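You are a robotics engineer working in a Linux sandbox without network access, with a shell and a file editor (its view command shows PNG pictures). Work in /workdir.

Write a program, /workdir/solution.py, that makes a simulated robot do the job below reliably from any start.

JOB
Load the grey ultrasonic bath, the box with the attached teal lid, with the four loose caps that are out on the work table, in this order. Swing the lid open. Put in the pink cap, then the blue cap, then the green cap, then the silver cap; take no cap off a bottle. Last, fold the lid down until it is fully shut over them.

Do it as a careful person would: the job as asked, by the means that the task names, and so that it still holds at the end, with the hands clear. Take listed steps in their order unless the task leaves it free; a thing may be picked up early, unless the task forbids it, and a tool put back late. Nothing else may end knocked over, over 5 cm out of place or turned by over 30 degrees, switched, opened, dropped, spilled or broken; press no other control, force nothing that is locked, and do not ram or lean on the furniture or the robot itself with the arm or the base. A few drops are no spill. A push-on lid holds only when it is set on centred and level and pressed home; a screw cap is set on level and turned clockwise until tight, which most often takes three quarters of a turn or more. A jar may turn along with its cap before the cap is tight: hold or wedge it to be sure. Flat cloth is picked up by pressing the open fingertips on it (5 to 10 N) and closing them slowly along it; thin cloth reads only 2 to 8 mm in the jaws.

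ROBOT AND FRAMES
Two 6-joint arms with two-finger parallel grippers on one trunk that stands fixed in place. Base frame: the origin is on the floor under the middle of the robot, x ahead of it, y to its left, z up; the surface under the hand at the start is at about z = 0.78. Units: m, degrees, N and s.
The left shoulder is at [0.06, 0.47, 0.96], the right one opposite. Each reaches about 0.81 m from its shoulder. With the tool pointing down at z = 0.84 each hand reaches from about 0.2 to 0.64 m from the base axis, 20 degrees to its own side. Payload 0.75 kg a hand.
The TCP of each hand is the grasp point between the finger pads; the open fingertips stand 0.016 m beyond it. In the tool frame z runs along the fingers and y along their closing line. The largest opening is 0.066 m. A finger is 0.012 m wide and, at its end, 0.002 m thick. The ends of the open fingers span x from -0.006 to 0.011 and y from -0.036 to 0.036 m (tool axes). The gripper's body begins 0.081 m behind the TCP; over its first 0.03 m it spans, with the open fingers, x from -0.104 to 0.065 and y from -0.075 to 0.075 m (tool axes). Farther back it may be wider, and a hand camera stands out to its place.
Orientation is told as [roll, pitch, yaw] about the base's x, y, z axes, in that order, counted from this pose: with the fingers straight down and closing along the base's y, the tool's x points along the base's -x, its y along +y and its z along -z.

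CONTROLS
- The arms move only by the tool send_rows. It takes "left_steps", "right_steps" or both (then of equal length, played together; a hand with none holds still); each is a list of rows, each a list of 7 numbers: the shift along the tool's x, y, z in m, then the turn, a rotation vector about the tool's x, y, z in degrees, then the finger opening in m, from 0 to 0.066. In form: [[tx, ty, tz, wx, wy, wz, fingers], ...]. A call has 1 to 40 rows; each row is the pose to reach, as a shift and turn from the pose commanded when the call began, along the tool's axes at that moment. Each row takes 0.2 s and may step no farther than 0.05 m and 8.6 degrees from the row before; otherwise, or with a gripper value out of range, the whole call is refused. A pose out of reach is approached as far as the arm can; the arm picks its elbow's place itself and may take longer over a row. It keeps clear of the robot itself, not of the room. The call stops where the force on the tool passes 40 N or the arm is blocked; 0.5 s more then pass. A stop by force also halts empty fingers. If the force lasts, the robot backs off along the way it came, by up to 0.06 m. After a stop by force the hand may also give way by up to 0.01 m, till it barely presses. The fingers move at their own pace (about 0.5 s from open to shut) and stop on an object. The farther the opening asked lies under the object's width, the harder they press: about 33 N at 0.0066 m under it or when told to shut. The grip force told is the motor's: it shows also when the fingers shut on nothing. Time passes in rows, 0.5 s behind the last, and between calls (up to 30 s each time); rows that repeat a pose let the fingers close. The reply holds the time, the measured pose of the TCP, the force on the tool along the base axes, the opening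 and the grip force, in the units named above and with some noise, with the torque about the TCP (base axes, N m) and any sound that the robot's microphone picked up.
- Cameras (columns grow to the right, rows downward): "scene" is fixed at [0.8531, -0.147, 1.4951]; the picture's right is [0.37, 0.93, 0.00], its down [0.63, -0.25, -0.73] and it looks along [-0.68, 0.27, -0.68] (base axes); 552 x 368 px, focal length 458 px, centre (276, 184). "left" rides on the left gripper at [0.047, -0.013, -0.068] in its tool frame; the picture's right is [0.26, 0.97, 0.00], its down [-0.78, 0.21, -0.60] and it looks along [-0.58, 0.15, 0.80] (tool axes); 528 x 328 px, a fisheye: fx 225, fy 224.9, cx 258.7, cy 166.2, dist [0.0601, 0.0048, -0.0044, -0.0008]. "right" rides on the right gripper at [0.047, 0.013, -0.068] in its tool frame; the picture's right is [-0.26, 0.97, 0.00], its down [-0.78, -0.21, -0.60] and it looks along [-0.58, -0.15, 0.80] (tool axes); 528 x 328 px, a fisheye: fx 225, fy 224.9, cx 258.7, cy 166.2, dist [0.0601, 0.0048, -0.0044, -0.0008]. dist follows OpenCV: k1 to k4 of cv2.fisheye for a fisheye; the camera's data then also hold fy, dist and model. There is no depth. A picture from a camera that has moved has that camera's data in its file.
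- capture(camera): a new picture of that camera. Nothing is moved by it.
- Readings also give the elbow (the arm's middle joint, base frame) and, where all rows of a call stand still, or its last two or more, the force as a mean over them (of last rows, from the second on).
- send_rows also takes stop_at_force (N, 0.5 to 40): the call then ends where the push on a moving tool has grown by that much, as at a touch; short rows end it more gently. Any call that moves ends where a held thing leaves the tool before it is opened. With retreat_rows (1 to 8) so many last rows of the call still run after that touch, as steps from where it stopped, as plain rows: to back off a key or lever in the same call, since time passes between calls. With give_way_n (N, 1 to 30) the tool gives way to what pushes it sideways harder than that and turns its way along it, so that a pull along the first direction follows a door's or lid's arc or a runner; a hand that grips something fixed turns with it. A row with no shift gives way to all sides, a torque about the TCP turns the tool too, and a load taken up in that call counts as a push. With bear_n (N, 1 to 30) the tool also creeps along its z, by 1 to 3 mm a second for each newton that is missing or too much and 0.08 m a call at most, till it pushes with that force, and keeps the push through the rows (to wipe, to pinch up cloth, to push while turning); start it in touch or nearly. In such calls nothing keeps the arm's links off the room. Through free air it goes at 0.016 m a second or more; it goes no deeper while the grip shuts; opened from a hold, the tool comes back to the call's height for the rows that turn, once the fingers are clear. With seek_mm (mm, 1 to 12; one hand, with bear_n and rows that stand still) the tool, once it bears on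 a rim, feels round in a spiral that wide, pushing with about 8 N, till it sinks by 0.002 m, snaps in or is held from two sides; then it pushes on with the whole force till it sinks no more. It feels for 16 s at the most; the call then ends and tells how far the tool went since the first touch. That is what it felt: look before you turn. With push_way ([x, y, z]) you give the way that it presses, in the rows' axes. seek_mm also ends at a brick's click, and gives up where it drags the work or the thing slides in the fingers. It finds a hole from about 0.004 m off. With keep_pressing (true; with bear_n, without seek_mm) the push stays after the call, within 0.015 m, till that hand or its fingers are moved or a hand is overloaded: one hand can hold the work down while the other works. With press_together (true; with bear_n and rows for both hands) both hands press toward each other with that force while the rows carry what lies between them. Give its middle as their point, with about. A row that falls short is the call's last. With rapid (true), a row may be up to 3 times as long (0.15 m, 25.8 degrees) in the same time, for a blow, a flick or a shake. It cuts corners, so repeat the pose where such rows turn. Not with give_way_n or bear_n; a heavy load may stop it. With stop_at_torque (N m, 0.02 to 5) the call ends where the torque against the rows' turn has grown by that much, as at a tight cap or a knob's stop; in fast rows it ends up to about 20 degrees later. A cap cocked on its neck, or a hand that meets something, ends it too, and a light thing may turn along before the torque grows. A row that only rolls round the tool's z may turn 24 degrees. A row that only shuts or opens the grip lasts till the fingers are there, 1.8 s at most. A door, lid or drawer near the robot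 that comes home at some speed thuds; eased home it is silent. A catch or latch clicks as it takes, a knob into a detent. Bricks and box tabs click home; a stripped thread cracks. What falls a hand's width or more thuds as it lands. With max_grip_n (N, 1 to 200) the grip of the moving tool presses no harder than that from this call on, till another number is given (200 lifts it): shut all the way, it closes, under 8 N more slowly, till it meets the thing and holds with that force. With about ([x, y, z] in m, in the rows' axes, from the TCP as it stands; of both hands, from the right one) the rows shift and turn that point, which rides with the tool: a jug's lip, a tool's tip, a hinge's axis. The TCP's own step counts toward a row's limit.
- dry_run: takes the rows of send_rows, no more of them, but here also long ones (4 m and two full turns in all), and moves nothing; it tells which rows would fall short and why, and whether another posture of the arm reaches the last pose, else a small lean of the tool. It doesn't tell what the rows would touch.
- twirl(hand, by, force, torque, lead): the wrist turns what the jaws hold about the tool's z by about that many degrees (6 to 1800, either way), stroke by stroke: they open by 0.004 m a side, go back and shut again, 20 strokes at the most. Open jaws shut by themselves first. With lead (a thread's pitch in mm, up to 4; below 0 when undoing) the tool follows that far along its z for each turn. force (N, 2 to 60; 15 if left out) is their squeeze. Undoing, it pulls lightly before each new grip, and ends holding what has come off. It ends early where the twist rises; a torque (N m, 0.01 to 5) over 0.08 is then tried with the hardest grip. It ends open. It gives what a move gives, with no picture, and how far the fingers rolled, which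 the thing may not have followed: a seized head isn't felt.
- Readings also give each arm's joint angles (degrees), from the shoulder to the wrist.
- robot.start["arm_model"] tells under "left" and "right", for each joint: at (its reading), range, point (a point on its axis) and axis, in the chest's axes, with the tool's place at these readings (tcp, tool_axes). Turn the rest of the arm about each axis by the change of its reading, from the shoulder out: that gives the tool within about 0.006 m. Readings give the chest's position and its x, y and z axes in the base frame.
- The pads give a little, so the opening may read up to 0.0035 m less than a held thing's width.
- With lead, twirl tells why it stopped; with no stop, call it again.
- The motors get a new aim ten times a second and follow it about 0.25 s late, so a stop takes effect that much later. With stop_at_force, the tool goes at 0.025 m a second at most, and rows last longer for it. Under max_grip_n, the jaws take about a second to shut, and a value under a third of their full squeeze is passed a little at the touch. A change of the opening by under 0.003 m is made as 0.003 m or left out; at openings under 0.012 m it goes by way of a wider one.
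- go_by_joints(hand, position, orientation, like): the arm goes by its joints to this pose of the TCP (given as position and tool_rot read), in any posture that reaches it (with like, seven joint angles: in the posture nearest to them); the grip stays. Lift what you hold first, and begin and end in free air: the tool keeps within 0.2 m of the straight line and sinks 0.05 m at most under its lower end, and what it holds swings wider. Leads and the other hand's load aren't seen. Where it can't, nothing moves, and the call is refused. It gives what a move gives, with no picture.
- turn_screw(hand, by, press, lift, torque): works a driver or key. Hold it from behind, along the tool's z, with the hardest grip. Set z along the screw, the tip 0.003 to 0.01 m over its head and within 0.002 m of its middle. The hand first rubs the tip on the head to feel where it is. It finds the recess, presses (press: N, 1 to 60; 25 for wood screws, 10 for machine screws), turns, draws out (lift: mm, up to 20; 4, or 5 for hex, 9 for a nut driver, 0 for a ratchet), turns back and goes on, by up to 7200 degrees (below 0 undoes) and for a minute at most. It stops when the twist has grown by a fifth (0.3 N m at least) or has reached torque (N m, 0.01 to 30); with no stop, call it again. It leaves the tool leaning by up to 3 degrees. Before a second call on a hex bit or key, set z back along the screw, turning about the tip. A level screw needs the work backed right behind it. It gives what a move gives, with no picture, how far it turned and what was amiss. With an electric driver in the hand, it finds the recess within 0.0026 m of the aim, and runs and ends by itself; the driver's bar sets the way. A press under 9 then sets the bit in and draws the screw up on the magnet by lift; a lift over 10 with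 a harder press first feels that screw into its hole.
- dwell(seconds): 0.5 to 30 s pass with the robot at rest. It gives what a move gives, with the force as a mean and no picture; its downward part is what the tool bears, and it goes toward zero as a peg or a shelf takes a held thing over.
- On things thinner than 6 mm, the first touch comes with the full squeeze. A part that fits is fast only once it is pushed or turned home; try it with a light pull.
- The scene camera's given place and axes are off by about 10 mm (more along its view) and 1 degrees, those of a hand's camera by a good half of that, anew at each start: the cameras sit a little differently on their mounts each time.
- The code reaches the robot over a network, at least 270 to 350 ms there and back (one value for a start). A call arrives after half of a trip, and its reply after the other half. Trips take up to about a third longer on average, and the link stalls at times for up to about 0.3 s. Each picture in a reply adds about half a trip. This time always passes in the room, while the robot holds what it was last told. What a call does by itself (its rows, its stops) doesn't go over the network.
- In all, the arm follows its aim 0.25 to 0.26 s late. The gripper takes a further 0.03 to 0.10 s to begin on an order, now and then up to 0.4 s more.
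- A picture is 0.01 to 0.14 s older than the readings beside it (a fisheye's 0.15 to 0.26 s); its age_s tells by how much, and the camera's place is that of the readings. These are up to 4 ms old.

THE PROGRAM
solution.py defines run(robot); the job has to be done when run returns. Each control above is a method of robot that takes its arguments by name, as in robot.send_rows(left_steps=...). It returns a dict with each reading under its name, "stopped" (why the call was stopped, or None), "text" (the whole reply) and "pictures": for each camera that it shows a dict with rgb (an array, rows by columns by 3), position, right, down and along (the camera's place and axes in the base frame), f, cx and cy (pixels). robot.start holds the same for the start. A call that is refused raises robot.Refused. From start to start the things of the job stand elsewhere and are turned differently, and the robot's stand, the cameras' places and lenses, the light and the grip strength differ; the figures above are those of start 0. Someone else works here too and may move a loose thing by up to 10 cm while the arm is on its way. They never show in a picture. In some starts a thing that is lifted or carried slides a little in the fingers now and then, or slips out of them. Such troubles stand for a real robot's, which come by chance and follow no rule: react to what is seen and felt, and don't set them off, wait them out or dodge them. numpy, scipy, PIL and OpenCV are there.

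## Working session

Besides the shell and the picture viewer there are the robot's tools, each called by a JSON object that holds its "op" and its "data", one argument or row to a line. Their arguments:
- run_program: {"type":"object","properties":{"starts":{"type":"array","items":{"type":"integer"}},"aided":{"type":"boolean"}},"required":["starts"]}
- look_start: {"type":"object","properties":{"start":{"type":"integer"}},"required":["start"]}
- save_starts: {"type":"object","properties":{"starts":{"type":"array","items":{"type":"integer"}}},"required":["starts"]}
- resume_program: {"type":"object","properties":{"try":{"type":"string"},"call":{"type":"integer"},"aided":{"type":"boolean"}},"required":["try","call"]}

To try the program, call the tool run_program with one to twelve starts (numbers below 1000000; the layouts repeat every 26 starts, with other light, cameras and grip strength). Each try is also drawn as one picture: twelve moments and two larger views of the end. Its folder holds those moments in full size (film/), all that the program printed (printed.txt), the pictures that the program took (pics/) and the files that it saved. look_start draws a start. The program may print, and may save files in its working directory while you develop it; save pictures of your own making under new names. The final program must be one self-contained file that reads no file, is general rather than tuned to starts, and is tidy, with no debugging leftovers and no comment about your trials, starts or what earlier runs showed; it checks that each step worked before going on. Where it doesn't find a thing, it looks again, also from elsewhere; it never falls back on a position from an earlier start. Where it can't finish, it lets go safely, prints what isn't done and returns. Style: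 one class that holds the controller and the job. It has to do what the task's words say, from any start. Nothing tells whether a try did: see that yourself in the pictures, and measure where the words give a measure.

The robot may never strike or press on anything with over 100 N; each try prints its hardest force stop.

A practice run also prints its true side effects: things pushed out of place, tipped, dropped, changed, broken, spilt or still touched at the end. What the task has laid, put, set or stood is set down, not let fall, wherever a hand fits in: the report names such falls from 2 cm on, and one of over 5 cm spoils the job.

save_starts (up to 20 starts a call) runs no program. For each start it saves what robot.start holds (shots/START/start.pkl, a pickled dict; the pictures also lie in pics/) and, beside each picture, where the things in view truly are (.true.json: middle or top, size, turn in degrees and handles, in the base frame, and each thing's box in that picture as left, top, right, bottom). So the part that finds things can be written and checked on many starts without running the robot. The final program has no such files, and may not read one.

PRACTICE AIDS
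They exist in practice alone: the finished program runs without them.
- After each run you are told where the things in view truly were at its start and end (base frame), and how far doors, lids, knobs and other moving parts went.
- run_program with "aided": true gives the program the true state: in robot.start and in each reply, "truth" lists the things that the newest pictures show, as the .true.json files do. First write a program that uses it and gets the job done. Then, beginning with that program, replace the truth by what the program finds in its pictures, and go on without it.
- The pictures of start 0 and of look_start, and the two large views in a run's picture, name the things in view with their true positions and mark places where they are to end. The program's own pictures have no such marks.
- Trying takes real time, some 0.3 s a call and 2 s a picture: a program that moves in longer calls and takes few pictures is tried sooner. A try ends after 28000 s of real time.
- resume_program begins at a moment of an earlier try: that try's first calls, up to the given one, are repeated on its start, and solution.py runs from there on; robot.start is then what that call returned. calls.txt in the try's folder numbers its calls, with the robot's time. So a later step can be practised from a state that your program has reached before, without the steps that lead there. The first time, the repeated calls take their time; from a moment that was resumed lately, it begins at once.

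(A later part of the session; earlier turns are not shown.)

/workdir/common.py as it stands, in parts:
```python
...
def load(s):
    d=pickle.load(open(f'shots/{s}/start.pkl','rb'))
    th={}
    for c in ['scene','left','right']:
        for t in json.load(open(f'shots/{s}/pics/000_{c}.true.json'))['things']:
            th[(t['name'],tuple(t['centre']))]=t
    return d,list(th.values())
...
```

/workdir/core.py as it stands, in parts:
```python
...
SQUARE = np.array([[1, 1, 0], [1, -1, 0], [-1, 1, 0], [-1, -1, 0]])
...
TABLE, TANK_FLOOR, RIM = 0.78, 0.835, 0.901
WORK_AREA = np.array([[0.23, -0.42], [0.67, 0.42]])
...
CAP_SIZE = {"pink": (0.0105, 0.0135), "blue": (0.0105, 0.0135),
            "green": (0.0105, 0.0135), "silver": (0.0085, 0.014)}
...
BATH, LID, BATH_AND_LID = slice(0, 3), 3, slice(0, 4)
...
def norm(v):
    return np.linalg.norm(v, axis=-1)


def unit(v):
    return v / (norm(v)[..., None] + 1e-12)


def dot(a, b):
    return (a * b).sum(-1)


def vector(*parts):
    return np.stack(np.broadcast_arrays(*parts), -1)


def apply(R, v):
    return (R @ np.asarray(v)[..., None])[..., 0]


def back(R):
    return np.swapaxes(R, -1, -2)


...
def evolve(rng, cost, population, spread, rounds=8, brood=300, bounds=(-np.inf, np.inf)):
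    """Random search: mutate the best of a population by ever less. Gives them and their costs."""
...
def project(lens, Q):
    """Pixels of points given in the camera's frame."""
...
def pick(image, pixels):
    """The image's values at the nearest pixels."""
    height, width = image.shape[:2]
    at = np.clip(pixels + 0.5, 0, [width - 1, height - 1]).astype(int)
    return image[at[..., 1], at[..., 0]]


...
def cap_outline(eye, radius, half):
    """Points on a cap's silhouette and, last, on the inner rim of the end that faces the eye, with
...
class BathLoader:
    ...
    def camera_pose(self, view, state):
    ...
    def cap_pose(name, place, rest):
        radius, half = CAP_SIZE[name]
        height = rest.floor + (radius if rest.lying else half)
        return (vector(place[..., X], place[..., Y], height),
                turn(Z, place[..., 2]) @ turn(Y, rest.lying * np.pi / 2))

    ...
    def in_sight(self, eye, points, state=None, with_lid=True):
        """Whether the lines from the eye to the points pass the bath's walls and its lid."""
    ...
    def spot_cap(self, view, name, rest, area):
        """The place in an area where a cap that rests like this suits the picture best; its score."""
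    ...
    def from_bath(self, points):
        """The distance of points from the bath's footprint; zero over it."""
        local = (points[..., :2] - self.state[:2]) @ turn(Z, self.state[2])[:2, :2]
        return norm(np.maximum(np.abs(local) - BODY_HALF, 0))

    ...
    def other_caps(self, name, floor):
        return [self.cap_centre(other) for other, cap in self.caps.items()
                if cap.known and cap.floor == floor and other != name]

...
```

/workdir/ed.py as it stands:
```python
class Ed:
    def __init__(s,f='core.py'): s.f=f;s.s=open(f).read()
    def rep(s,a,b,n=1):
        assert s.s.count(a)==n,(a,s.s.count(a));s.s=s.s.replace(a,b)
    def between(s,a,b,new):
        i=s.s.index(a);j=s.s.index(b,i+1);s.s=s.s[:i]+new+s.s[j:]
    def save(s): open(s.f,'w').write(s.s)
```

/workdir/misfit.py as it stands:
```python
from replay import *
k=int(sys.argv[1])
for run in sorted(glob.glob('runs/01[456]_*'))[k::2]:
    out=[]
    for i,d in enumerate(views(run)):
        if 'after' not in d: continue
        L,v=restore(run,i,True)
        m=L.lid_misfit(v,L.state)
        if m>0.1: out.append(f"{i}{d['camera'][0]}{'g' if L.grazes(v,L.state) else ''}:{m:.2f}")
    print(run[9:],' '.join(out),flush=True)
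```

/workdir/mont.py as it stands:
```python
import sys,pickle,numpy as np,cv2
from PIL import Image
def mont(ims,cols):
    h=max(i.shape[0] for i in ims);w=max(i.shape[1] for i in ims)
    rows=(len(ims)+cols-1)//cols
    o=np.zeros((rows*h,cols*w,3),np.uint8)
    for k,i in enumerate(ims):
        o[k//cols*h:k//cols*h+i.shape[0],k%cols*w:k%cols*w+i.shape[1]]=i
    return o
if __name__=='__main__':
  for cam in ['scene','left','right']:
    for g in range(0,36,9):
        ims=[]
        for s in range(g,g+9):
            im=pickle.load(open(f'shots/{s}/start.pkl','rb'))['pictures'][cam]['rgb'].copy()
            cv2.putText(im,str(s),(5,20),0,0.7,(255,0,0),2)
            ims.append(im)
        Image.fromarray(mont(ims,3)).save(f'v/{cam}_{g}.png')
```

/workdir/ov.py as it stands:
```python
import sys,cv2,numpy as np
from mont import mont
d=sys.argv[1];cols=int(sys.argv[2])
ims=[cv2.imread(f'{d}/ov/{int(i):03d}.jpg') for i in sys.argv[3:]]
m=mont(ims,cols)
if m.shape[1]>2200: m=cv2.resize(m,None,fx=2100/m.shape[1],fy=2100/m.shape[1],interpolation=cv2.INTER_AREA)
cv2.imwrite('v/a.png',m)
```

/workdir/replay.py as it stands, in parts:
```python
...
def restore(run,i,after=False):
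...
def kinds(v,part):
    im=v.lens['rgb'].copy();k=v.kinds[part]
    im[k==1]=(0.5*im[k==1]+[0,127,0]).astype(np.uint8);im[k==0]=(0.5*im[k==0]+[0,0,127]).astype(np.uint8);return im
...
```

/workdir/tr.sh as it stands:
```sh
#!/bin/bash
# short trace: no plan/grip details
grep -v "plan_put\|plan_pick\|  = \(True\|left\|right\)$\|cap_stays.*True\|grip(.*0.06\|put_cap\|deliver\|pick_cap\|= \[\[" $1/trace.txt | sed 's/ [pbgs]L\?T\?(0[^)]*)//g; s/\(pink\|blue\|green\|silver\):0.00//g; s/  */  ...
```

View /workdir/v/b.png

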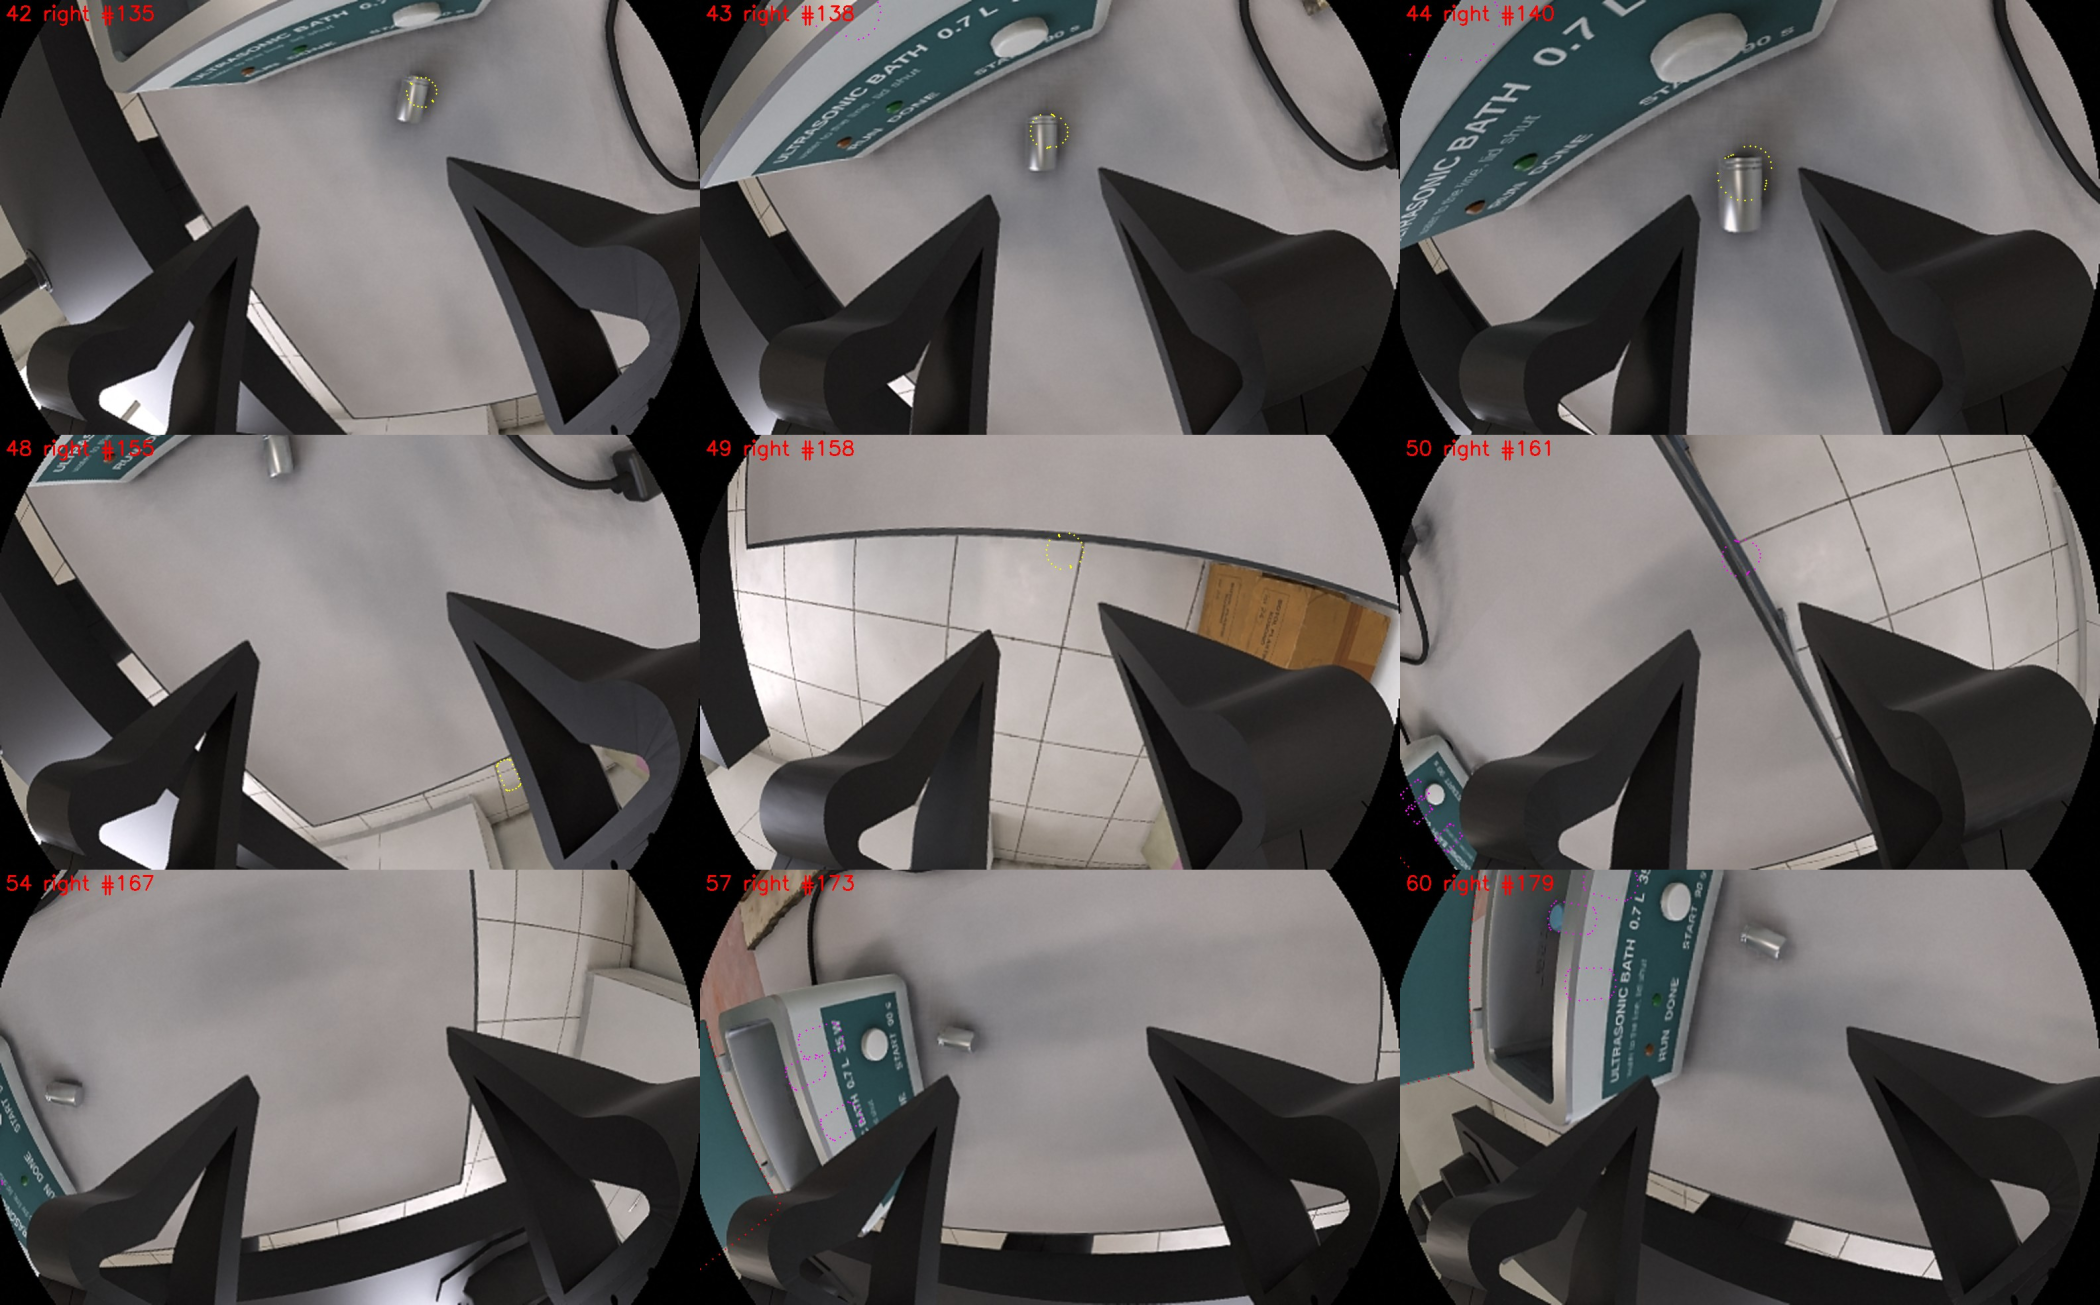

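View /workdir/v/a.png

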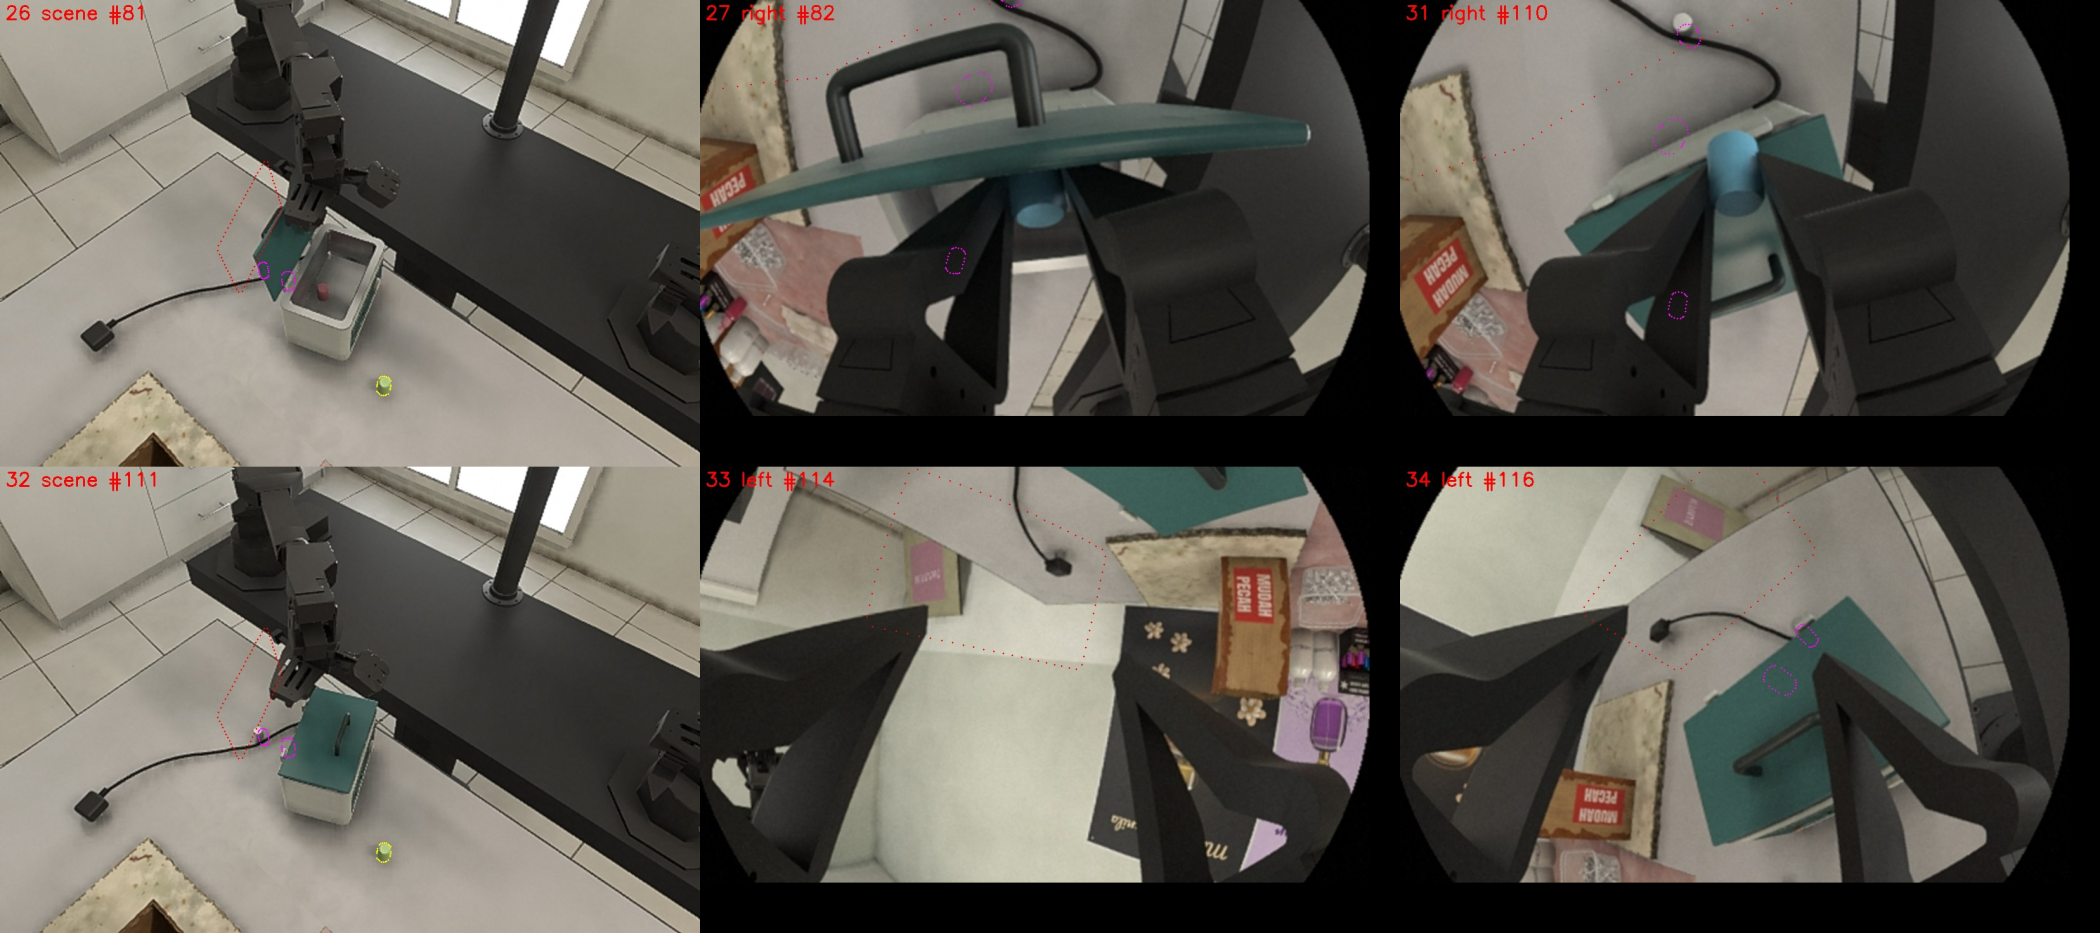

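```bash
cd /workdir && python3 - <<'E'
from ed import Ed
e=Ed()
e.rep('''    outward = np.cos(angles)[..., None] * sideways + np.sin(angles)[..., None] * np.cross(sight, sideways)
''','''    flattening = np.abs(sight[..., Z]) + 1e-6
    outward = unit((flattening * np.cos(angles))[..., None] * sideways
                   + np.sin(angles)[..., None] * np.cross(sight, sideways))
''')
e.save()
E
python3 sheet.py; sed -i 's/runs\/01\[456\]_\*/runs\/017_*/' misfit.py; export OMP_NUM_THREADS=1 OPENBLAS_NUM_THREADS=1; (python3 misfit.py 0 > w0.txt & python3 misfit.py 1 > w1.txt; wait); cat w0.txt w1.txt
python3 - <<'E'
from replay import *
run='runs/017_start26'
for i in [42,43,44,47,48,49,50,54,57,60,72,75,78]:
    L,v=restore(run,i,True);o=[]
    for ly in (False,True):
        p,s=L.spot_cap(v,'silver',NS(lying=ly,floor=TABLE),np.array([.437,-.08])+np.array([[-.03],[.03]]));o.append((None if p is None else p.round(3),round(s,2)))
    for ly in (False,True):
        p,s=L.spot_cap(v,'silver',NS(lying=ly,floor=TABLE),WORK_AREA);o.append((None if p is None else p.round(3),round(s,2)))
    print(i,*[f'{a} {b}' for a,b in o])
E
```

```text
161 [0.   0.   0.   0.   0.   0.   0.   0.   0.   0.   0.01 0.03 0.06 0.06 0.08 0.08 0.1  0.11 0.11 0.13 0.19 0.2  0.23 0.25 0.25 0.26 0.27 0.29 0.3  0.33 0.37 0.39 0.4  0.4  0.42 0.43 0.44 0.44 0.44 0.44 0.44 0.45 0.45
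 0.46 0.46 0.46 0.47 0.47 0.48 0.48 0.49 0.49 0.49 0.5  0.5  0.51 0.52 0.52 0.52 0.52 0.52 0.52 0.53 0.54 0.54 0.55 0.55 0.55 0.55 0.56 0.56 0.56 0.56 0.56 0.56 0.57 0.57 0.57 0.57 0.57 0.58 0.58 0.58 0.58 0.59 0.59
 0.59 0.59 0.59 0.6  0.6  0.6  0.6  0.6  0.6  0.6  0.61 0.61 0.62 0.62 0.62 0.62 0.62 0.62 0.62 0.63 0.63 0.63 0.63 0.63 0.63 0.64 0.64 0.65 0.65 0.65 0.65 0.66 0.66 0.67 0.67 0.68 0.68 0.68 0.69 0.69 0.7  0.7  0.7
 0.71 0.73 0.73 0.73 0.76 0.76 0.78 0.79 0.8  0.81 0.81 0.82 0.83 0.85 0.86 0.86 0.88 0.89 0.9  0.91 0.91 0.92 0.92 0.92 0.92 0.93 0.93 0.93 0.95 0.95 0.96 0.97]
start26 14r:0.11 17sg:0.72 22sg:0.81 25sg:0.80 30sg:0.80 35sg:0.82 40sg:0.76 45sg:0.79 52sg:0.78 61r:0.25
start29 30sg:0.10 35sg:0.12 52r:0.22 57sg:0.10 58lg:0.19 59lg:0.24 69r:0.15
start31 19rg:0.71 20sg:0.78 25sg:0.74 30sg:0.72 37sg:0.76 42sg:0.77 47sg:0.77 51sg:0.75 54sg:0.76
start33 54s:0.18 55r:0.11
start35 
start27 14r:0.11 21sg:0.43 26sg:0.41 31sg:0.28 34sg:0.45 39sg:0.40 44sg:0.40 47sg:0.54
start30 31rg:0.44 32rg:0.38
start32 6l:0.12 15s:0.17 17sg:0.60 22sg:0.54 27sg:0.53 33sg:0.59 38sg:0.52 43sg:0.58 49sg:0.60 55r:0.35 69sg:0.43 70l:0.26 71sg:0.42 72l:0.27 75sg:0.58 77s:0.14
start34 11r:0.12 12r:0.12 26s:0.92 27r:0.28 28s:0.94 29rg:0.82 30s:0.95 31r:0.53 32s:0.95 33l:0.94 34l:0.94 35l:0.77 36l:0.78 37s:0.99
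start48 
42 [ 0.441 -0.074  2.65 ] 0.55 [ 0.433 -0.076  0.985] 0.63 [ 0.441 -0.074  2.382] 0.55 [ 0.442 -0.42   0.01 ] 0.79
43 [ 0.441 -0.074  0.608] 0.4 [ 0.435 -0.074  2.47 ] 0.57 [ 0.441 -0.074  0.163] 0.4 [ 0.435 -0.074  2.428] 0.58
44 [ 0.443 -0.07   1.728] 0.46 [ 0.434 -0.076  0.939] 0.75 [ 0.443 -0.07   3.121] 0.46 [ 0.434 -0.075  0.913] 0.76
47 [ 0.432 -0.085  2.963] 0.38 [ 0.439 -0.072  2.769] 0.58 [ 0.422 -0.415  0.559] 0.38 [ 0.394 -0.421  3.072] 0.79
48 [ 0.433 -0.084  0.506] 0.44 [ 0.437 -0.084  0.814] 0.58 [ 0.46  -0.418  2.333] 0.63 [ 0.455 -0.377  3.128] 0.65
49 None 0.0 None 0.0 [ 0.472 -0.417  2.623] 0.42 [ 0.421 -0.42   1.55 ] 0.66
50 [ 0.46  -0.074  2.219] 0.46 [ 0.469 -0.064  0.031] 0.33 [ 0.46  -0.074  0.572] 0.46 [ 0.35  -0.388  1.52 ] 0.52
54 [ 0.435 -0.073  0.401] 0.42 [ 0.443 -0.079  0.863] 0.68 [ 0.501 -0.415  0.502] 0.44 [ 0.443 -0.078  0.921] 0.68
57 [ 0.435 -0.088  1.197] 0.46 [ 0.443 -0.081  0.888] 0.58 [ 0.435 -0.088  2.292] 0.46 [ 0.524 -0.025  2.964] 0.63
60 [ 0.432 -0.089  2.171] 0.5 [ 0.438 -0.08   2.355] 0.56 [ 0.432 -0.089  0.773] 0.5 [ 0.438 -0.08   2.354] 0.57
72 None 0.0 None 0.0 [ 0.435 -0.409  0.04 ] 0.45 [ 0.458 -0.414  3.087] 0.62
75 [ 0.433 -0.083  0.132] 0.38 [ 0.436 -0.076  1.199] 0.55 [0.256 0.1   2.195] 0.43 [ 0.441 -0.355 -0.098] 0.61
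78 [ 0.432 -0.086  0.192] 0.49 [ 0.436 -0.08   2.546] 0.58 [ 0.432 -0.086  0.053] 0.49 [ 0.439 -0.078  1.109] 0.54
```

```bash
cd /workdir && for s in 29 31 48; do echo == $s; ./tr.sh runs/017_start$s 400 > /dev/null; grep "FAULT\|look\[\|cap_lost\|grip(.*0.0000" runs/017_start$s/trace.txt | sed -n '/load_cap(silver\|FAULT.*silver/,$p' | grep -o "FAULT.*\|look\[[0-9]*\] [a-z]*\| s[LT]*([^)]*)\|silver:[0-9.]*\|cap_lost\|grip.*= [0-9.]*" | tr '\n' ' ' | sed 's/look//g; s/silver//g'; echo; done; for s in 27 30 32 33 35; do echo == $s; grep -c . runs/017_start$s/trace.txt; grep "FAULT\|cap_lost\|find_cap\|= False\|deliver" runs/017_start$s/trace.txt | cut -c1-110 | sed 's/  */ /g'; done
```

```text
== 29
FAULT ['cap', '', 0.02, -0.015] [60] right  s(0.375,-0.199) :0.91 [61] right  s(0.375,-0.199) :0.81 [62] right  s(0.375,-0.198) :0.61 grip(right, 0.0000) = 0.0155 [63] scene [64] right FAULT ['drop', '', 3, 0.5] cap_lost [65] scene [66] right :0.43 [67] right :0.30 [68] left :0.24 [69] right :0.28 [70] right :0.29 [71] right :0.30 [72] right :0.20 [73] right :0.29 [74] left :0.29 [75] left :0.29 [76] left :0.24 [77] left :0.20 [78] right :0.37 [79] right :0.22 [80] right :0.28 [81] left :0.28 [82] left :0.23 [83] left :0.24 [84] left  sT(0.393,-0.043) :0.53 [85] scene  sT(0.393,-0.043) [86] left  sT(0.393,-0.043) :0.00 grip(left, 0.0000, 8) = 0.0074 [87] scene  sT(0.393,-0.043) [88] right  sT(0.393,-0.043) :0.00 
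== 31
FAULT ['drop', '', 1, 0.95] cap_lost [47] scene [48] left  s(0.313,0.036) :0.88 [49] left  s(0.309,0.036) :0.67 [50] left  s(0.309,0.036) :0.69 grip(left, 0.0000) = 0.0160 [51] scene [52] left [53] left  sT(0.425,0.064) :0.72 [54] scene  sT(0.425,0.064) [55] left  sT(0.427,0.063) :0.00 grip(left, 0.0000, 8) = 0.0076 [56] scene  sT(0.427,0.063) [57] left  sT(0.427,0.063) :0.00 
== 48
FAULT ['drop', '', 0, 0.9] cap_lost [40] scene [41] right  s(0.380,-0.198) :0.96 [42] right  s(0.388,-0.195) :0.46 [43] right  s(0.381,-0.200) :0.50 grip(right, 0.0000) = 0.0154 [44] scene [45] right [46] right  sT(0.442,-0.024) :0.48 [47] scene  sT(0.442,-0.024) [48] right  sT(0.442,-0.024) :0.00 grip(right, 0.0000, 8) = 0.0055 [49] scene  sT(0.442,-0.024) [50] right  sT(0.442,-0.024) :0.00 
== 27
215
 34 92.9 ?? FAULT ['bath', 'open', 0.03, 0.05, 0.0]
 37 98.0 bath_stays(right) = False [0.8s]
 37 98.0 = False
 66 176.9 deliver(pink, <left c=5.4 [0.02, 0.008, 0.006, 2.785, 0.112, 0.044, 0.308]>, [[0.003, -0.0, 0.0
 86 227.4 ?? FAULT ['drop', 'blue', 0, 1.0]
 87 235.2 deliver(blue, <right c=7.6 [-0.025, 0.001, 0.005, 2.661, 0.214, -0.326, 0.247]>, [[0.003, 0.0, 
 87 235.2 cap_lost(right, blue)
 89 240.2 find_cap(blue)
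 99 262.9 deliver(blue, <right c=8.8 [-0.031, 0.004, 0.009, 2.745, 0.283, -0.333, 0.23]>, [[0.003, 0.0, 0
 119 318.6 deliver(green, <left c=11.6 [-0.008, 0.019, 0.009, 2.614, 0.347, -0.183, 0.048]>, [[0.001, 0.0,
 141 370.9 deliver(silver, <right c=18.4 [-0.008, -0.014, 0.01, 2.669, 0.079, -0.37, 0.856]>, [[0.002, -0.
== 30
296
 57 151.9 deliver(pink, <left c=1.9 [-0.03, 0.016, 0.004, 1.773, 0.292, -0.128, 0.638]>, [[0.002, 0.0, 0.
 75 193.4 deliver(blue, <right c=14.4 [0.014, -0.017, 0.005, 1.686, -0.155, -0.277, 0.287]>, [[0.005, -0.
 76 193.4 ?? FAULT ['drop', 'blue', 1, 0.75]
 76 204.0 = False
 76 204.0 cap_lost(right, blue)
 78 208.5 find_cap(blue)
 83 221.7 cap_stays(blue, right, True) = False [0.2s]
 93 250.1 deliver(blue, <right c=14.2 [0.01, -0.002, 0.005, 1.189, -0.207, -0.182, 0.0]>, [[0.004, 0.0, 0
 117 311.7 deliver(green, <left c=4.1 [0.032, 0.02, 0.002, 1.637, 0.346, 0.088, 0.847]>, [[0.002, -0.0, 0.
 118 311.7 ?? FAULT ['drop', 'green', 1, 0.2]
 118 317.3 = False
 118 317.3 cap_lost(left, green)
 120 321.8 find_cap(green)
 154 398.6 deliver(green, <left c=4.0 [0.026, 0.019, 0.004, 1.653, 0.308, 0.009, 0.463]>, [[0.004, -0.0, 0
 175 445.3 deliver(silver, <right c=7.8 [0.29, -0.036, 0.005, 1.688, -0.858, 0.006, 0.277]>, [[0.009, -0.0
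 195 494.7 deliver(silver, <left c=10.1 [-0.034, -0.017, 0.009, 1.728, -0.044, -0.087, 0.452]>, [[0.004, 0
== 32
255
 64 174.6 deliver(pink, <left c=7.4 [-0.025, -0.01, 0.003, -1.421, -0.125, -0.042, 0.589]>, [[0.004, -0.0
 65 174.6 ?? FAULT ['drop', 'pink', 1, 0.5]
 65 181.7 = False
 65 181.7 cap_lost(left, pink)
 67 186.2 find_cap(pink)
 83 218.7 deliver(pink, <left c=5.9 [-0.021, -0.011, 0.002, -1.735, -0.054, 0.08, 0.244]>, [[0.003, -0.0,
 110 283.5 deliver(blue, <right c=2.9 [-0.028, 0.019, 0.001, -1.717, 0.307, -0.046, 0.808]>, [[0.003, -0.0
 131 329.9 deliver(green, <left c=7.9 [0.041, -0.001, 0.004, -1.984, 0.174, 0.331, 0.042]>, [[0.004, -0.0,
 159 397.8 deliver(silver, <right c=5.4 [0.009, 0.018, 0.004, -1.768, 0.283, 0.086, 0.801]>, [[0.002, -0.0
 178 445.7 find_cap(pink)
 228 576.5 ?? FAULT ['bath', 'shut', -0.03, 0.04, 0.0]
 239 599.5 = False
== 33
329
 59 166.8 deliver(pink, <left c=2.2 [0.017, 0.019, 0.001, 0.828, 0.313, -0.099, 0.372]>, [[0.003, 0.0, 0.
 77 206.8 deliver(blue, <right c=11.6 [-0.009, -0.013, 0.006, 0.378, -0.131, 0.202, 0.162]>, [[0.005, -0.
 78 206.8 ?? FAULT ['drop', 'blue', 1, 0.3]
 78 213.8 = False
 78 213.8 cap_lost(right, blue)
 80 218.4 find_cap(blue)
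 85 231.5 cap_stays(blue, right, True) = False [0.4s]
 95 259.6 deliver(blue, <right c=0.5 [0.312, 0.154, 0.001, 1.644, -0.481, -0.209, 0.106]>, [[0.004, -0.0,
 116 314.8 deliver(blue, <left c=3.1 [-0.043, 0.011, 0.003, 0.912, 0.214, -0.313, 0.496]>, [[0.004, -0.0, 
 136 364.1 deliver(green, <left c=6.9 [0.017, -0.011, 0.007, 0.902, -0.02, -0.148, 0.464]>, [[0.004, 0.0, 
 137 364.1 ?? FAULT ['drop', 'green', 1, 0.6]
 137 372.8 = False
 137 372.8 cap_lost(left, green)
 139 377.4 find_cap(green)
 149 399.9 deliver(green, <left c=9.5 [0.01, -0.01, 0.002, 0.927, -0.019, -0.253, 0.285]>, [[0.004, -0.0, 
 164 438.1 cap_stays(silver, right, False) = False [0.3s]
 168 459.2 cap_stays(silver, right, True) = False [0.3s]
 171 475.8 cap_stays(silver, right, True) = False [0.3s]
 174 488.7 cap_stays(silver, right, True) = False [0.3s]
 183 513.1 deliver(silver, <right c=13.0 [-0.033, -0.017, 0.007, 0.326, -0.312, 0.04, 0.581]>, [[0.006, -0
== 35
235
 42 103.0 ?? FAULT ['drop', 'lid', 0, 0.5]
 42 109.9 = False
 79 202.9 deliver(pink, <left c=3.8 [0.005, 0.014, 0.001, -2.006, 0.242, 0.206, 0.139]>, [[0.004, 0.0, 0.
 98 253.1 deliver(blue, <right c=5.1 [-0.041, 0.016, 0.006, -1.772, 0.344, -0.223, 0.035]>, [[0.003, 0.0,
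 113 282.8 ?? FAULT ['cap', 'green', -0.08, 0.03]
 116 291.6 cap_stays(green, left, True) = False [0.6s]
 116 291.6 find_cap(green)
 127 320.4 deliver(green, <left c=6.9 [0.046, 0.007, 0.005, -2.211, 0.275, 0.297, 0.04]>, [[0.002, 0.0, 0.
 139 350.5 ?? FAULT ['cap', 'silver', -0.05, -0.07]
 142 357.9 cap_stays(silver, right, True) = False [1.3s]
 142 357.9 find_cap(silver)
 159 394.8 deliver(silver, <right c=13.9 [-0.025, 0.001, 0.011, -1.585, 0.12, -0.004, 0.438]>, [[0.004, 0.
```

```bash
cd /workdir && grep "look\[" runs/017_start33/trace.txt | awk '$1>=158 && $1<=185' | grep -o "look\[[0-9]*\] [a-z]*\| s[LT]*([^)]*)\|silver:[0-9.]*" | tr '\n' ' '; echo; grep "look\[" runs/017_start32/trace.txt | awk '$1>=84 && $1<=228' | grep -o "look\[[0-9]*\] [a-z]*\| p[LT]*([^)]*)\|pink:[0-9.]*" | tr '\n' ' ' | sed 's/look//g'; python3 ov.py runs/017_start33 3 45 46 47 48 49 50 >/dev/null; cp v/a.png v/b.png;  python3 ov.py runs/017_start29 3 66 67 84
```

```text
look[46] left  s(0.374,-0.151) silver:0.00 look[47] right  s(0.376,-0.151) silver:0.41 look[48] right  sL(0.383,-0.148) silver:0.42 look[49] right  s(0.378,-0.152) silver:0.96 look[50] right  sL(0.374,-0.148) silver:0.56 look[51] right  s(0.375,-0.155) silver:0.82 look[52] right  s(0.374,-0.153) silver:0.55 look[53] right  s(0.375,-0.152) silver:0.41 look[54] scene 
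[27] scene [28] left [29] left  pT(0.376,-0.003) pink:0.12 [30] left  pT(0.379,-0.002) pink:0.55 [31] right  pT(0.379,-0.002) pink:0.00 [32] right  pT(0.379,-0.002) pink:0.00 [33] scene  pT(0.379,-0.002) pink:0.16 [34] right  pT(0.379,-0.002) pink:0.00 [35] right  pT(0.379,-0.002) pink:0.13 [36] left  pT(0.379,-0.002) pink:0.00 [37] left  pT(0.379,-0.002) pink:0.00 [38] scene  pT(0.379,-0.002) pink:0.16 [39] left  pT(0.379,-0.002) pink:0.00 [40] left  pT(0.379,-0.002) pink:0.08 [41] right  pT(0.379,-0.002) pink:0.00 [42] right  pT(0.379,-0.002) pink:0.00 [43] scene  pT(0.379,-0.002) pink:0.00 [44] right  pT(0.379,-0.002) pink:0.00 [45] right  pT(0.379,-0.002) pink:0.00 [46] right  pT(0.379,-0.002) pink:0.00 [47] right  pT(0.379,-0.002) pink:0.15 [48] right  pT(0.379,-0.002) pink:0.10 [49] scene pink:0.33 [50] right pink:0.00 [51] right pink:0.31 [52] right pink:0.00 [53] right pink:0.00 [54] left pink:0.25 [55] right pink:0.08 [56] right pink:0.00 [57] right pink:0.00 [58] right pink:0.00 [59] left pink:0.19 [60] right pink:0.00 [61] left pink:0.00 [62] right pink:0.00 [63] right pink:0.00 [64] left pink:0.00 [65] left pink:0.15 [66] right pink:0.00 [67] left pink:0.00 [68] left  pT(0.378,-0.003) pink:0.68 
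```

View /workdir/v/b.png

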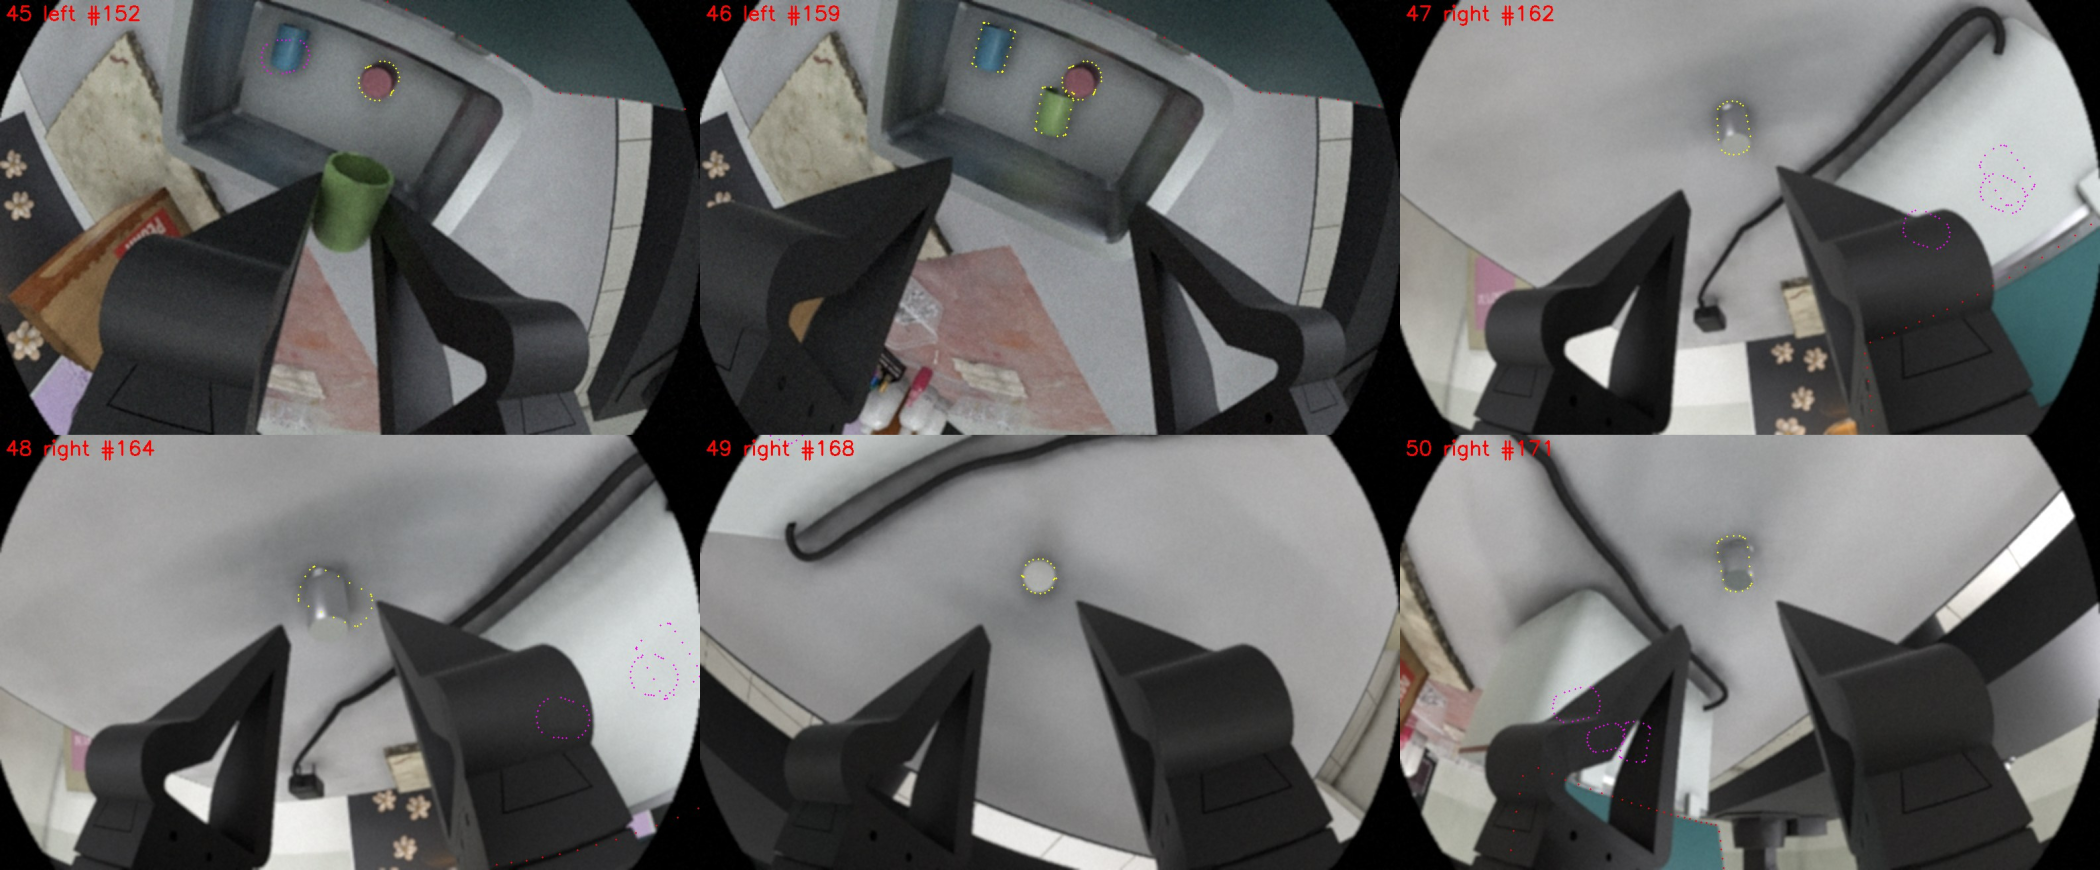

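View /workdir/v/a.png

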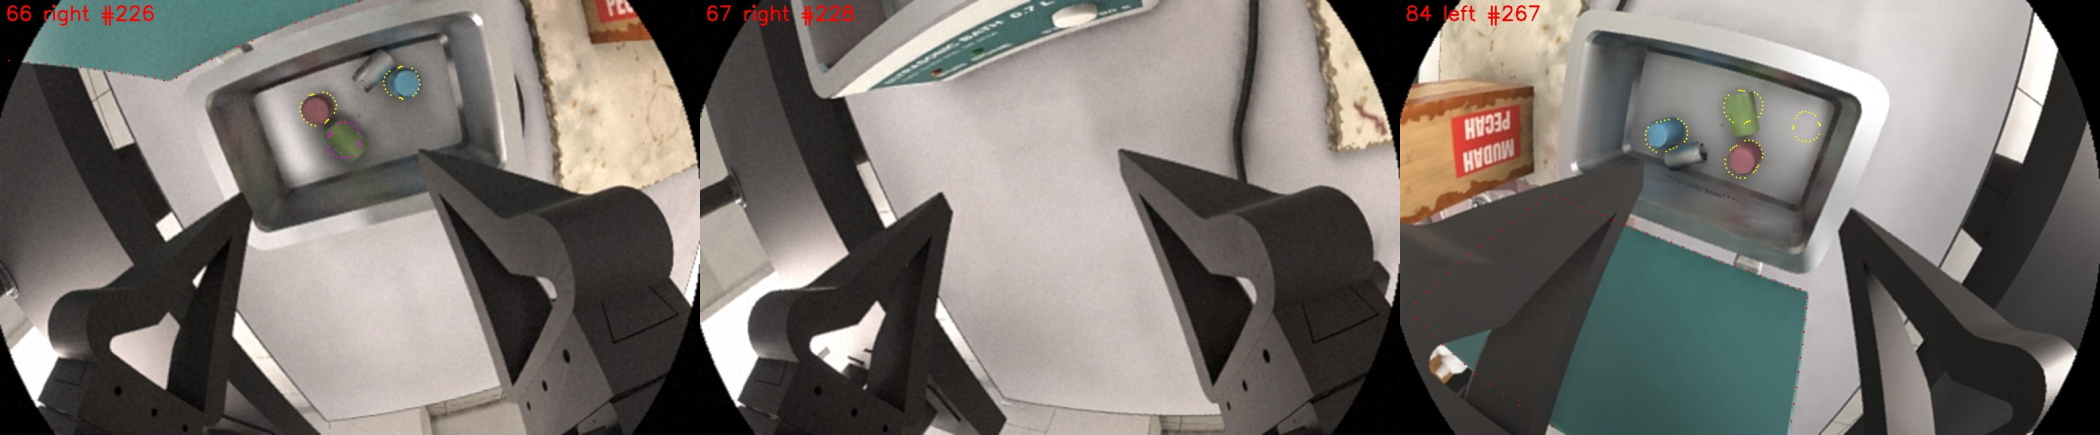

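```bash
cd /workdir && cat > bench.py <<'E'
from replay import *
import importlib,variants
items=[it for it in pickle.load(open('silverset.pkl','rb'))]
rng=np.random.default_rng(1);sel=[]
for it in items:
    if it['run'].endswith('start22') and it['i']>50: continue
    it['kind']='U' if it['floor']==TABLE else 'UT'
    if it['run'] in('runs/014_start12','runs/015_start15') and it['floor']==TANK_FLOOR: continue
    if it['i']>16 and rng.random()<0.33 or rng.random()<0.08 or (it['floor']==TANK_FLOOR and rng.random()<0.3): sel.append(it)
for i in [42,43,44]: sel.append(dict(run='runs/017_start26',i=i,place=np.array([.434,-.076]),floor=TABLE,lying=True,kind='L'))
for i in [47,48,49,50,53,54,55,56,57,58,59,60,61,62,63,72,73,74,75,76,77,78,79,80,81]: sel.append(dict(run='runs/017_start26',i=i,place=np.array([.439,-.080]),floor=TABLE,lying=True,kind='L'))
for i in [66,84]: sel.append(dict(run='runs/017_start29',i=i,place=np.array([.478,-.005]),floor=TANK_FLOOR,lying=True,kind='LT'))
for i in [47,48,49,50,51,52,53]: sel.append(dict(run='runs/017_start33',i=i,place=np.array([.376,-.152]),floor=TABLE,lying=False,kind='U'))
k=int(sys.argv[1]);names=sys.argv[2].split(',');runs=sorted({it['run'] for it in sel})[k::2];out=[]
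AREA=np.array([[0.23,-0.385],[0.67,0.385]])
for it in sel:
    if it['run'] not in runs: continue
    L,v=restore(it['run'],it['i'],True);eye=L.camera_pose(v,L.state)[0];row=dict(it)
    vis=False
    if it['place'] is not None:
        c=np.r_[it['place'],it['floor']+.012];px=L.pixels(v,c+0.012*SQUARE)
        vis=bool(pick(v.valid,px).all() and L.in_sight(eye,c[None])[0] and (pick(v.kinds['fingers'],px)==1).mean()<0.3);row['dist']=norm(c-eye)
    row['vis']=vis
    for n in names:
        f=variants.make(n,L,v);r={}
        for ly in(False,True):
            if vis: r['true',ly]=f(NS(lying=ly,floor=it['floor']),it['place']+np.array([[-1],[1]])*(0.008 if it['i']>16 and it['kind']!='LT' else 0.018),None)
            for floor,area in [(TABLE,AREA)]+[(TANK_FLOOR,L.state[:2]+[[-.08],[.08]])]*bool(L.state[LID]>1):
                r['false',ly,floor]=f(NS(lying=ly,floor=floor),area,it['place'])
        row[n]=r
    out.append(row)
pickle.dump(out,open(f'bench{k}.pkl','wb'))
E
cat > variants.py <<'E'
from replay import *
def edges_hp(smooth,sig,keep,base=2):
    return edge_dirs(smooth-keep*cv2.GaussianBlur(smooth,(0,0),sig),smooth,base)
def edge_dirs(im,smooth,base):
    gx, gy = (cv2.Sobel(im, cv2.CV_32F, *order) / 8 for order in ((1, 0), (0, 1)))
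    tensor = vector(dot(gx, gx) - dot(gy, gy), 2 * dot(gx, gy), dot(gx, gx) + dot(gy, gy))
    tensor = cv2.GaussianBlur(tensor, (0, 0), 0.7)
    grain = 3 * np.percentile(tensor[..., 2][smooth[..., 1] > 40], 30) + base
    return tensor[..., :2] / (tensor[..., 2:] + grain)
G=[slice(0,8),slice(8,16),slice(16,20),slice(20,24),slice(24,32)]
def make(n,self,view):
    E=edges_hp(view.smooth,3,1,1) if 'h' in n else edges_hp(view.smooth,2,1,0.5) if 'H' in n else view.edges
    name='silver'
    def f(rest,area,avoid):
        eye, axes = self.camera_pose(view, self.state);kind = view.kinds[name]
        def cost(places):
            centre, R = self.cap_pose(name, places, rest)
            points, outward = cap_outline(apply(back(R), eye - centre), *CAP_SIZE[name])
            rim, beyond, core = (project(view.lens, (centre[:, None] + local @ back(R) - eye) @ axes)
                                 for local in (points, points + 0.004 * outward, 0.55 * points))
            nx, ny = np.moveaxis(unit(beyond - rim), -1, 0)
            edge = dot(pick(E, rim), vector(nx * nx - ny * ny, 2 * nx * ny))
            filled = (pick(kind, core) == 1).mean(1)
            plain = (pick(view.plain, rim) & pick(view.plain, beyond))
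            edge=np.where(plain, edge, 0.1);s=edge.mean(1)
            if 'g' in n:
                g=np.sort(vector(*(edge[:,k].mean(1) for k in G)),1);s=g@np.array([.25,.25,.2,.15,.15])
            if 'G' in n:
                g=np.sort(edge.reshape(-1,8,4).mean(2),1);s=g@np.array([.17,.17,.15,.13,.11,.09,.09,.09])
            if 'o' in n:
                far=project(view.lens, (centre[:, None] + (points+0.009*outward)[:,:24] @ back(R) - eye) @ axes)
                s=s-0.5*(norm(pick(E,far))*pick(view.plain,far)).mean(1)+0.1
            return -s * np.minimum(1.15 * filled, 1) ** 2
        count = int(np.prod(area[1] - area[0]) / 0.0012 ** 2)
        places = self.rng.uniform([*area[0], 0], [*area[1], np.pi], (count*(3 if count<3000 else 1), 3))
        centres = self.cap_pose(name, places, rest)[0]
        pixels = self.pixels(view, centres)
        keep = pick(kind, pixels) == 1
        if avoid is not None: keep&=norm(places[:,:2]-avoid)>0.035
        places, centres, pixels = places[keep], centres[keep], pixels[keep]
        keep = self.in_sight(eye, centres)&((self.from_bath(centres) == 0) == (rest.floor == TANK_FLOOR))
        for other in self.other_caps(name, rest.floor):
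            keep &= norm(centres - other) > (0.035 if rest.floor == TABLE else 0.016)
        if not keep.any(): return 0.0,None,0
        size = view.lens["f"] * CAP_SIZE[name][1] / np.median(norm(centres - eye))
        edges = E * view.plain[..., None]
        curved = (cv2.GaussianBlur(norm(edges), (0, 0), size) - norm(cv2.GaussianBlur(edges, (0, 0), size)))
        places = places[keep][np.argsort(-pick(curved, pixels[keep]))[:15000]]
        place, worst = evolve(self.rng, cost, places, np.array([0.002, 0.002, 0.4]), 5, 150)
        return -worst,place,norm(eye-np.r_[place[:2],rest.floor])
    return f
E
cat > brep.py <<'E'
from replay import *
R=pickle.load(open('bench0.pkl','rb'))+pickle.load(open('bench1.pkl','rb'))
print(len(R),'views')
for n in [k for k in R[0] if isinstance(R[0][k],dict)]:
    print('=====',n)
    for kind in('U','UT','L','LT'):
        S=[r for r in R if r['vis'] and r['kind']==kind and r['dist']<0.27];ly=kind[0]=='L'
        t=np.array([r[n]['true',ly][0] for r in S]);o=np.array([r[n]['true',not ly][0] for r in S])
        if len(S): print(f' true {kind:2s} n={len(S)}',np.percentile(t,[5,10,25,50,75]).round(2),' margin over other pose',np.percentile(t-o,[0,5,10,25,50]).round(2))
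    for ly in(False,True):
        for fl in(TABLE,TANK_FLOOR):
            F=sorted([(r[n]['false',ly,fl][0],r['run'].split('start')[1],r['i'],r[n]['false',ly,fl][2]) for r in R if ('false',ly,fl) in r[n]],reverse=True)
            print(' false','L' if ly else 'U','T' if fl>TABLE else '-',' '.join(f'{a:.2f}({b}/{c}@{d:.2f})' for a,b,c,d in F[:5]),'p90',round(F[len(F)//10][0],2))
E
export OMP_NUM_THREADS=1 OPENBLAS_NUM_THREADS=1; time (timeout 3000 python3 bench.py 0 a,h,hg,HG,hgo & timeout 3000 python3 bench.py 1 a,h,hg,HG,hgo; wait); python3 brep.py
```

```text
Still running in the background as job /tmp/bash_jobs.1000/afc42f732d7b (pid 5297).
```

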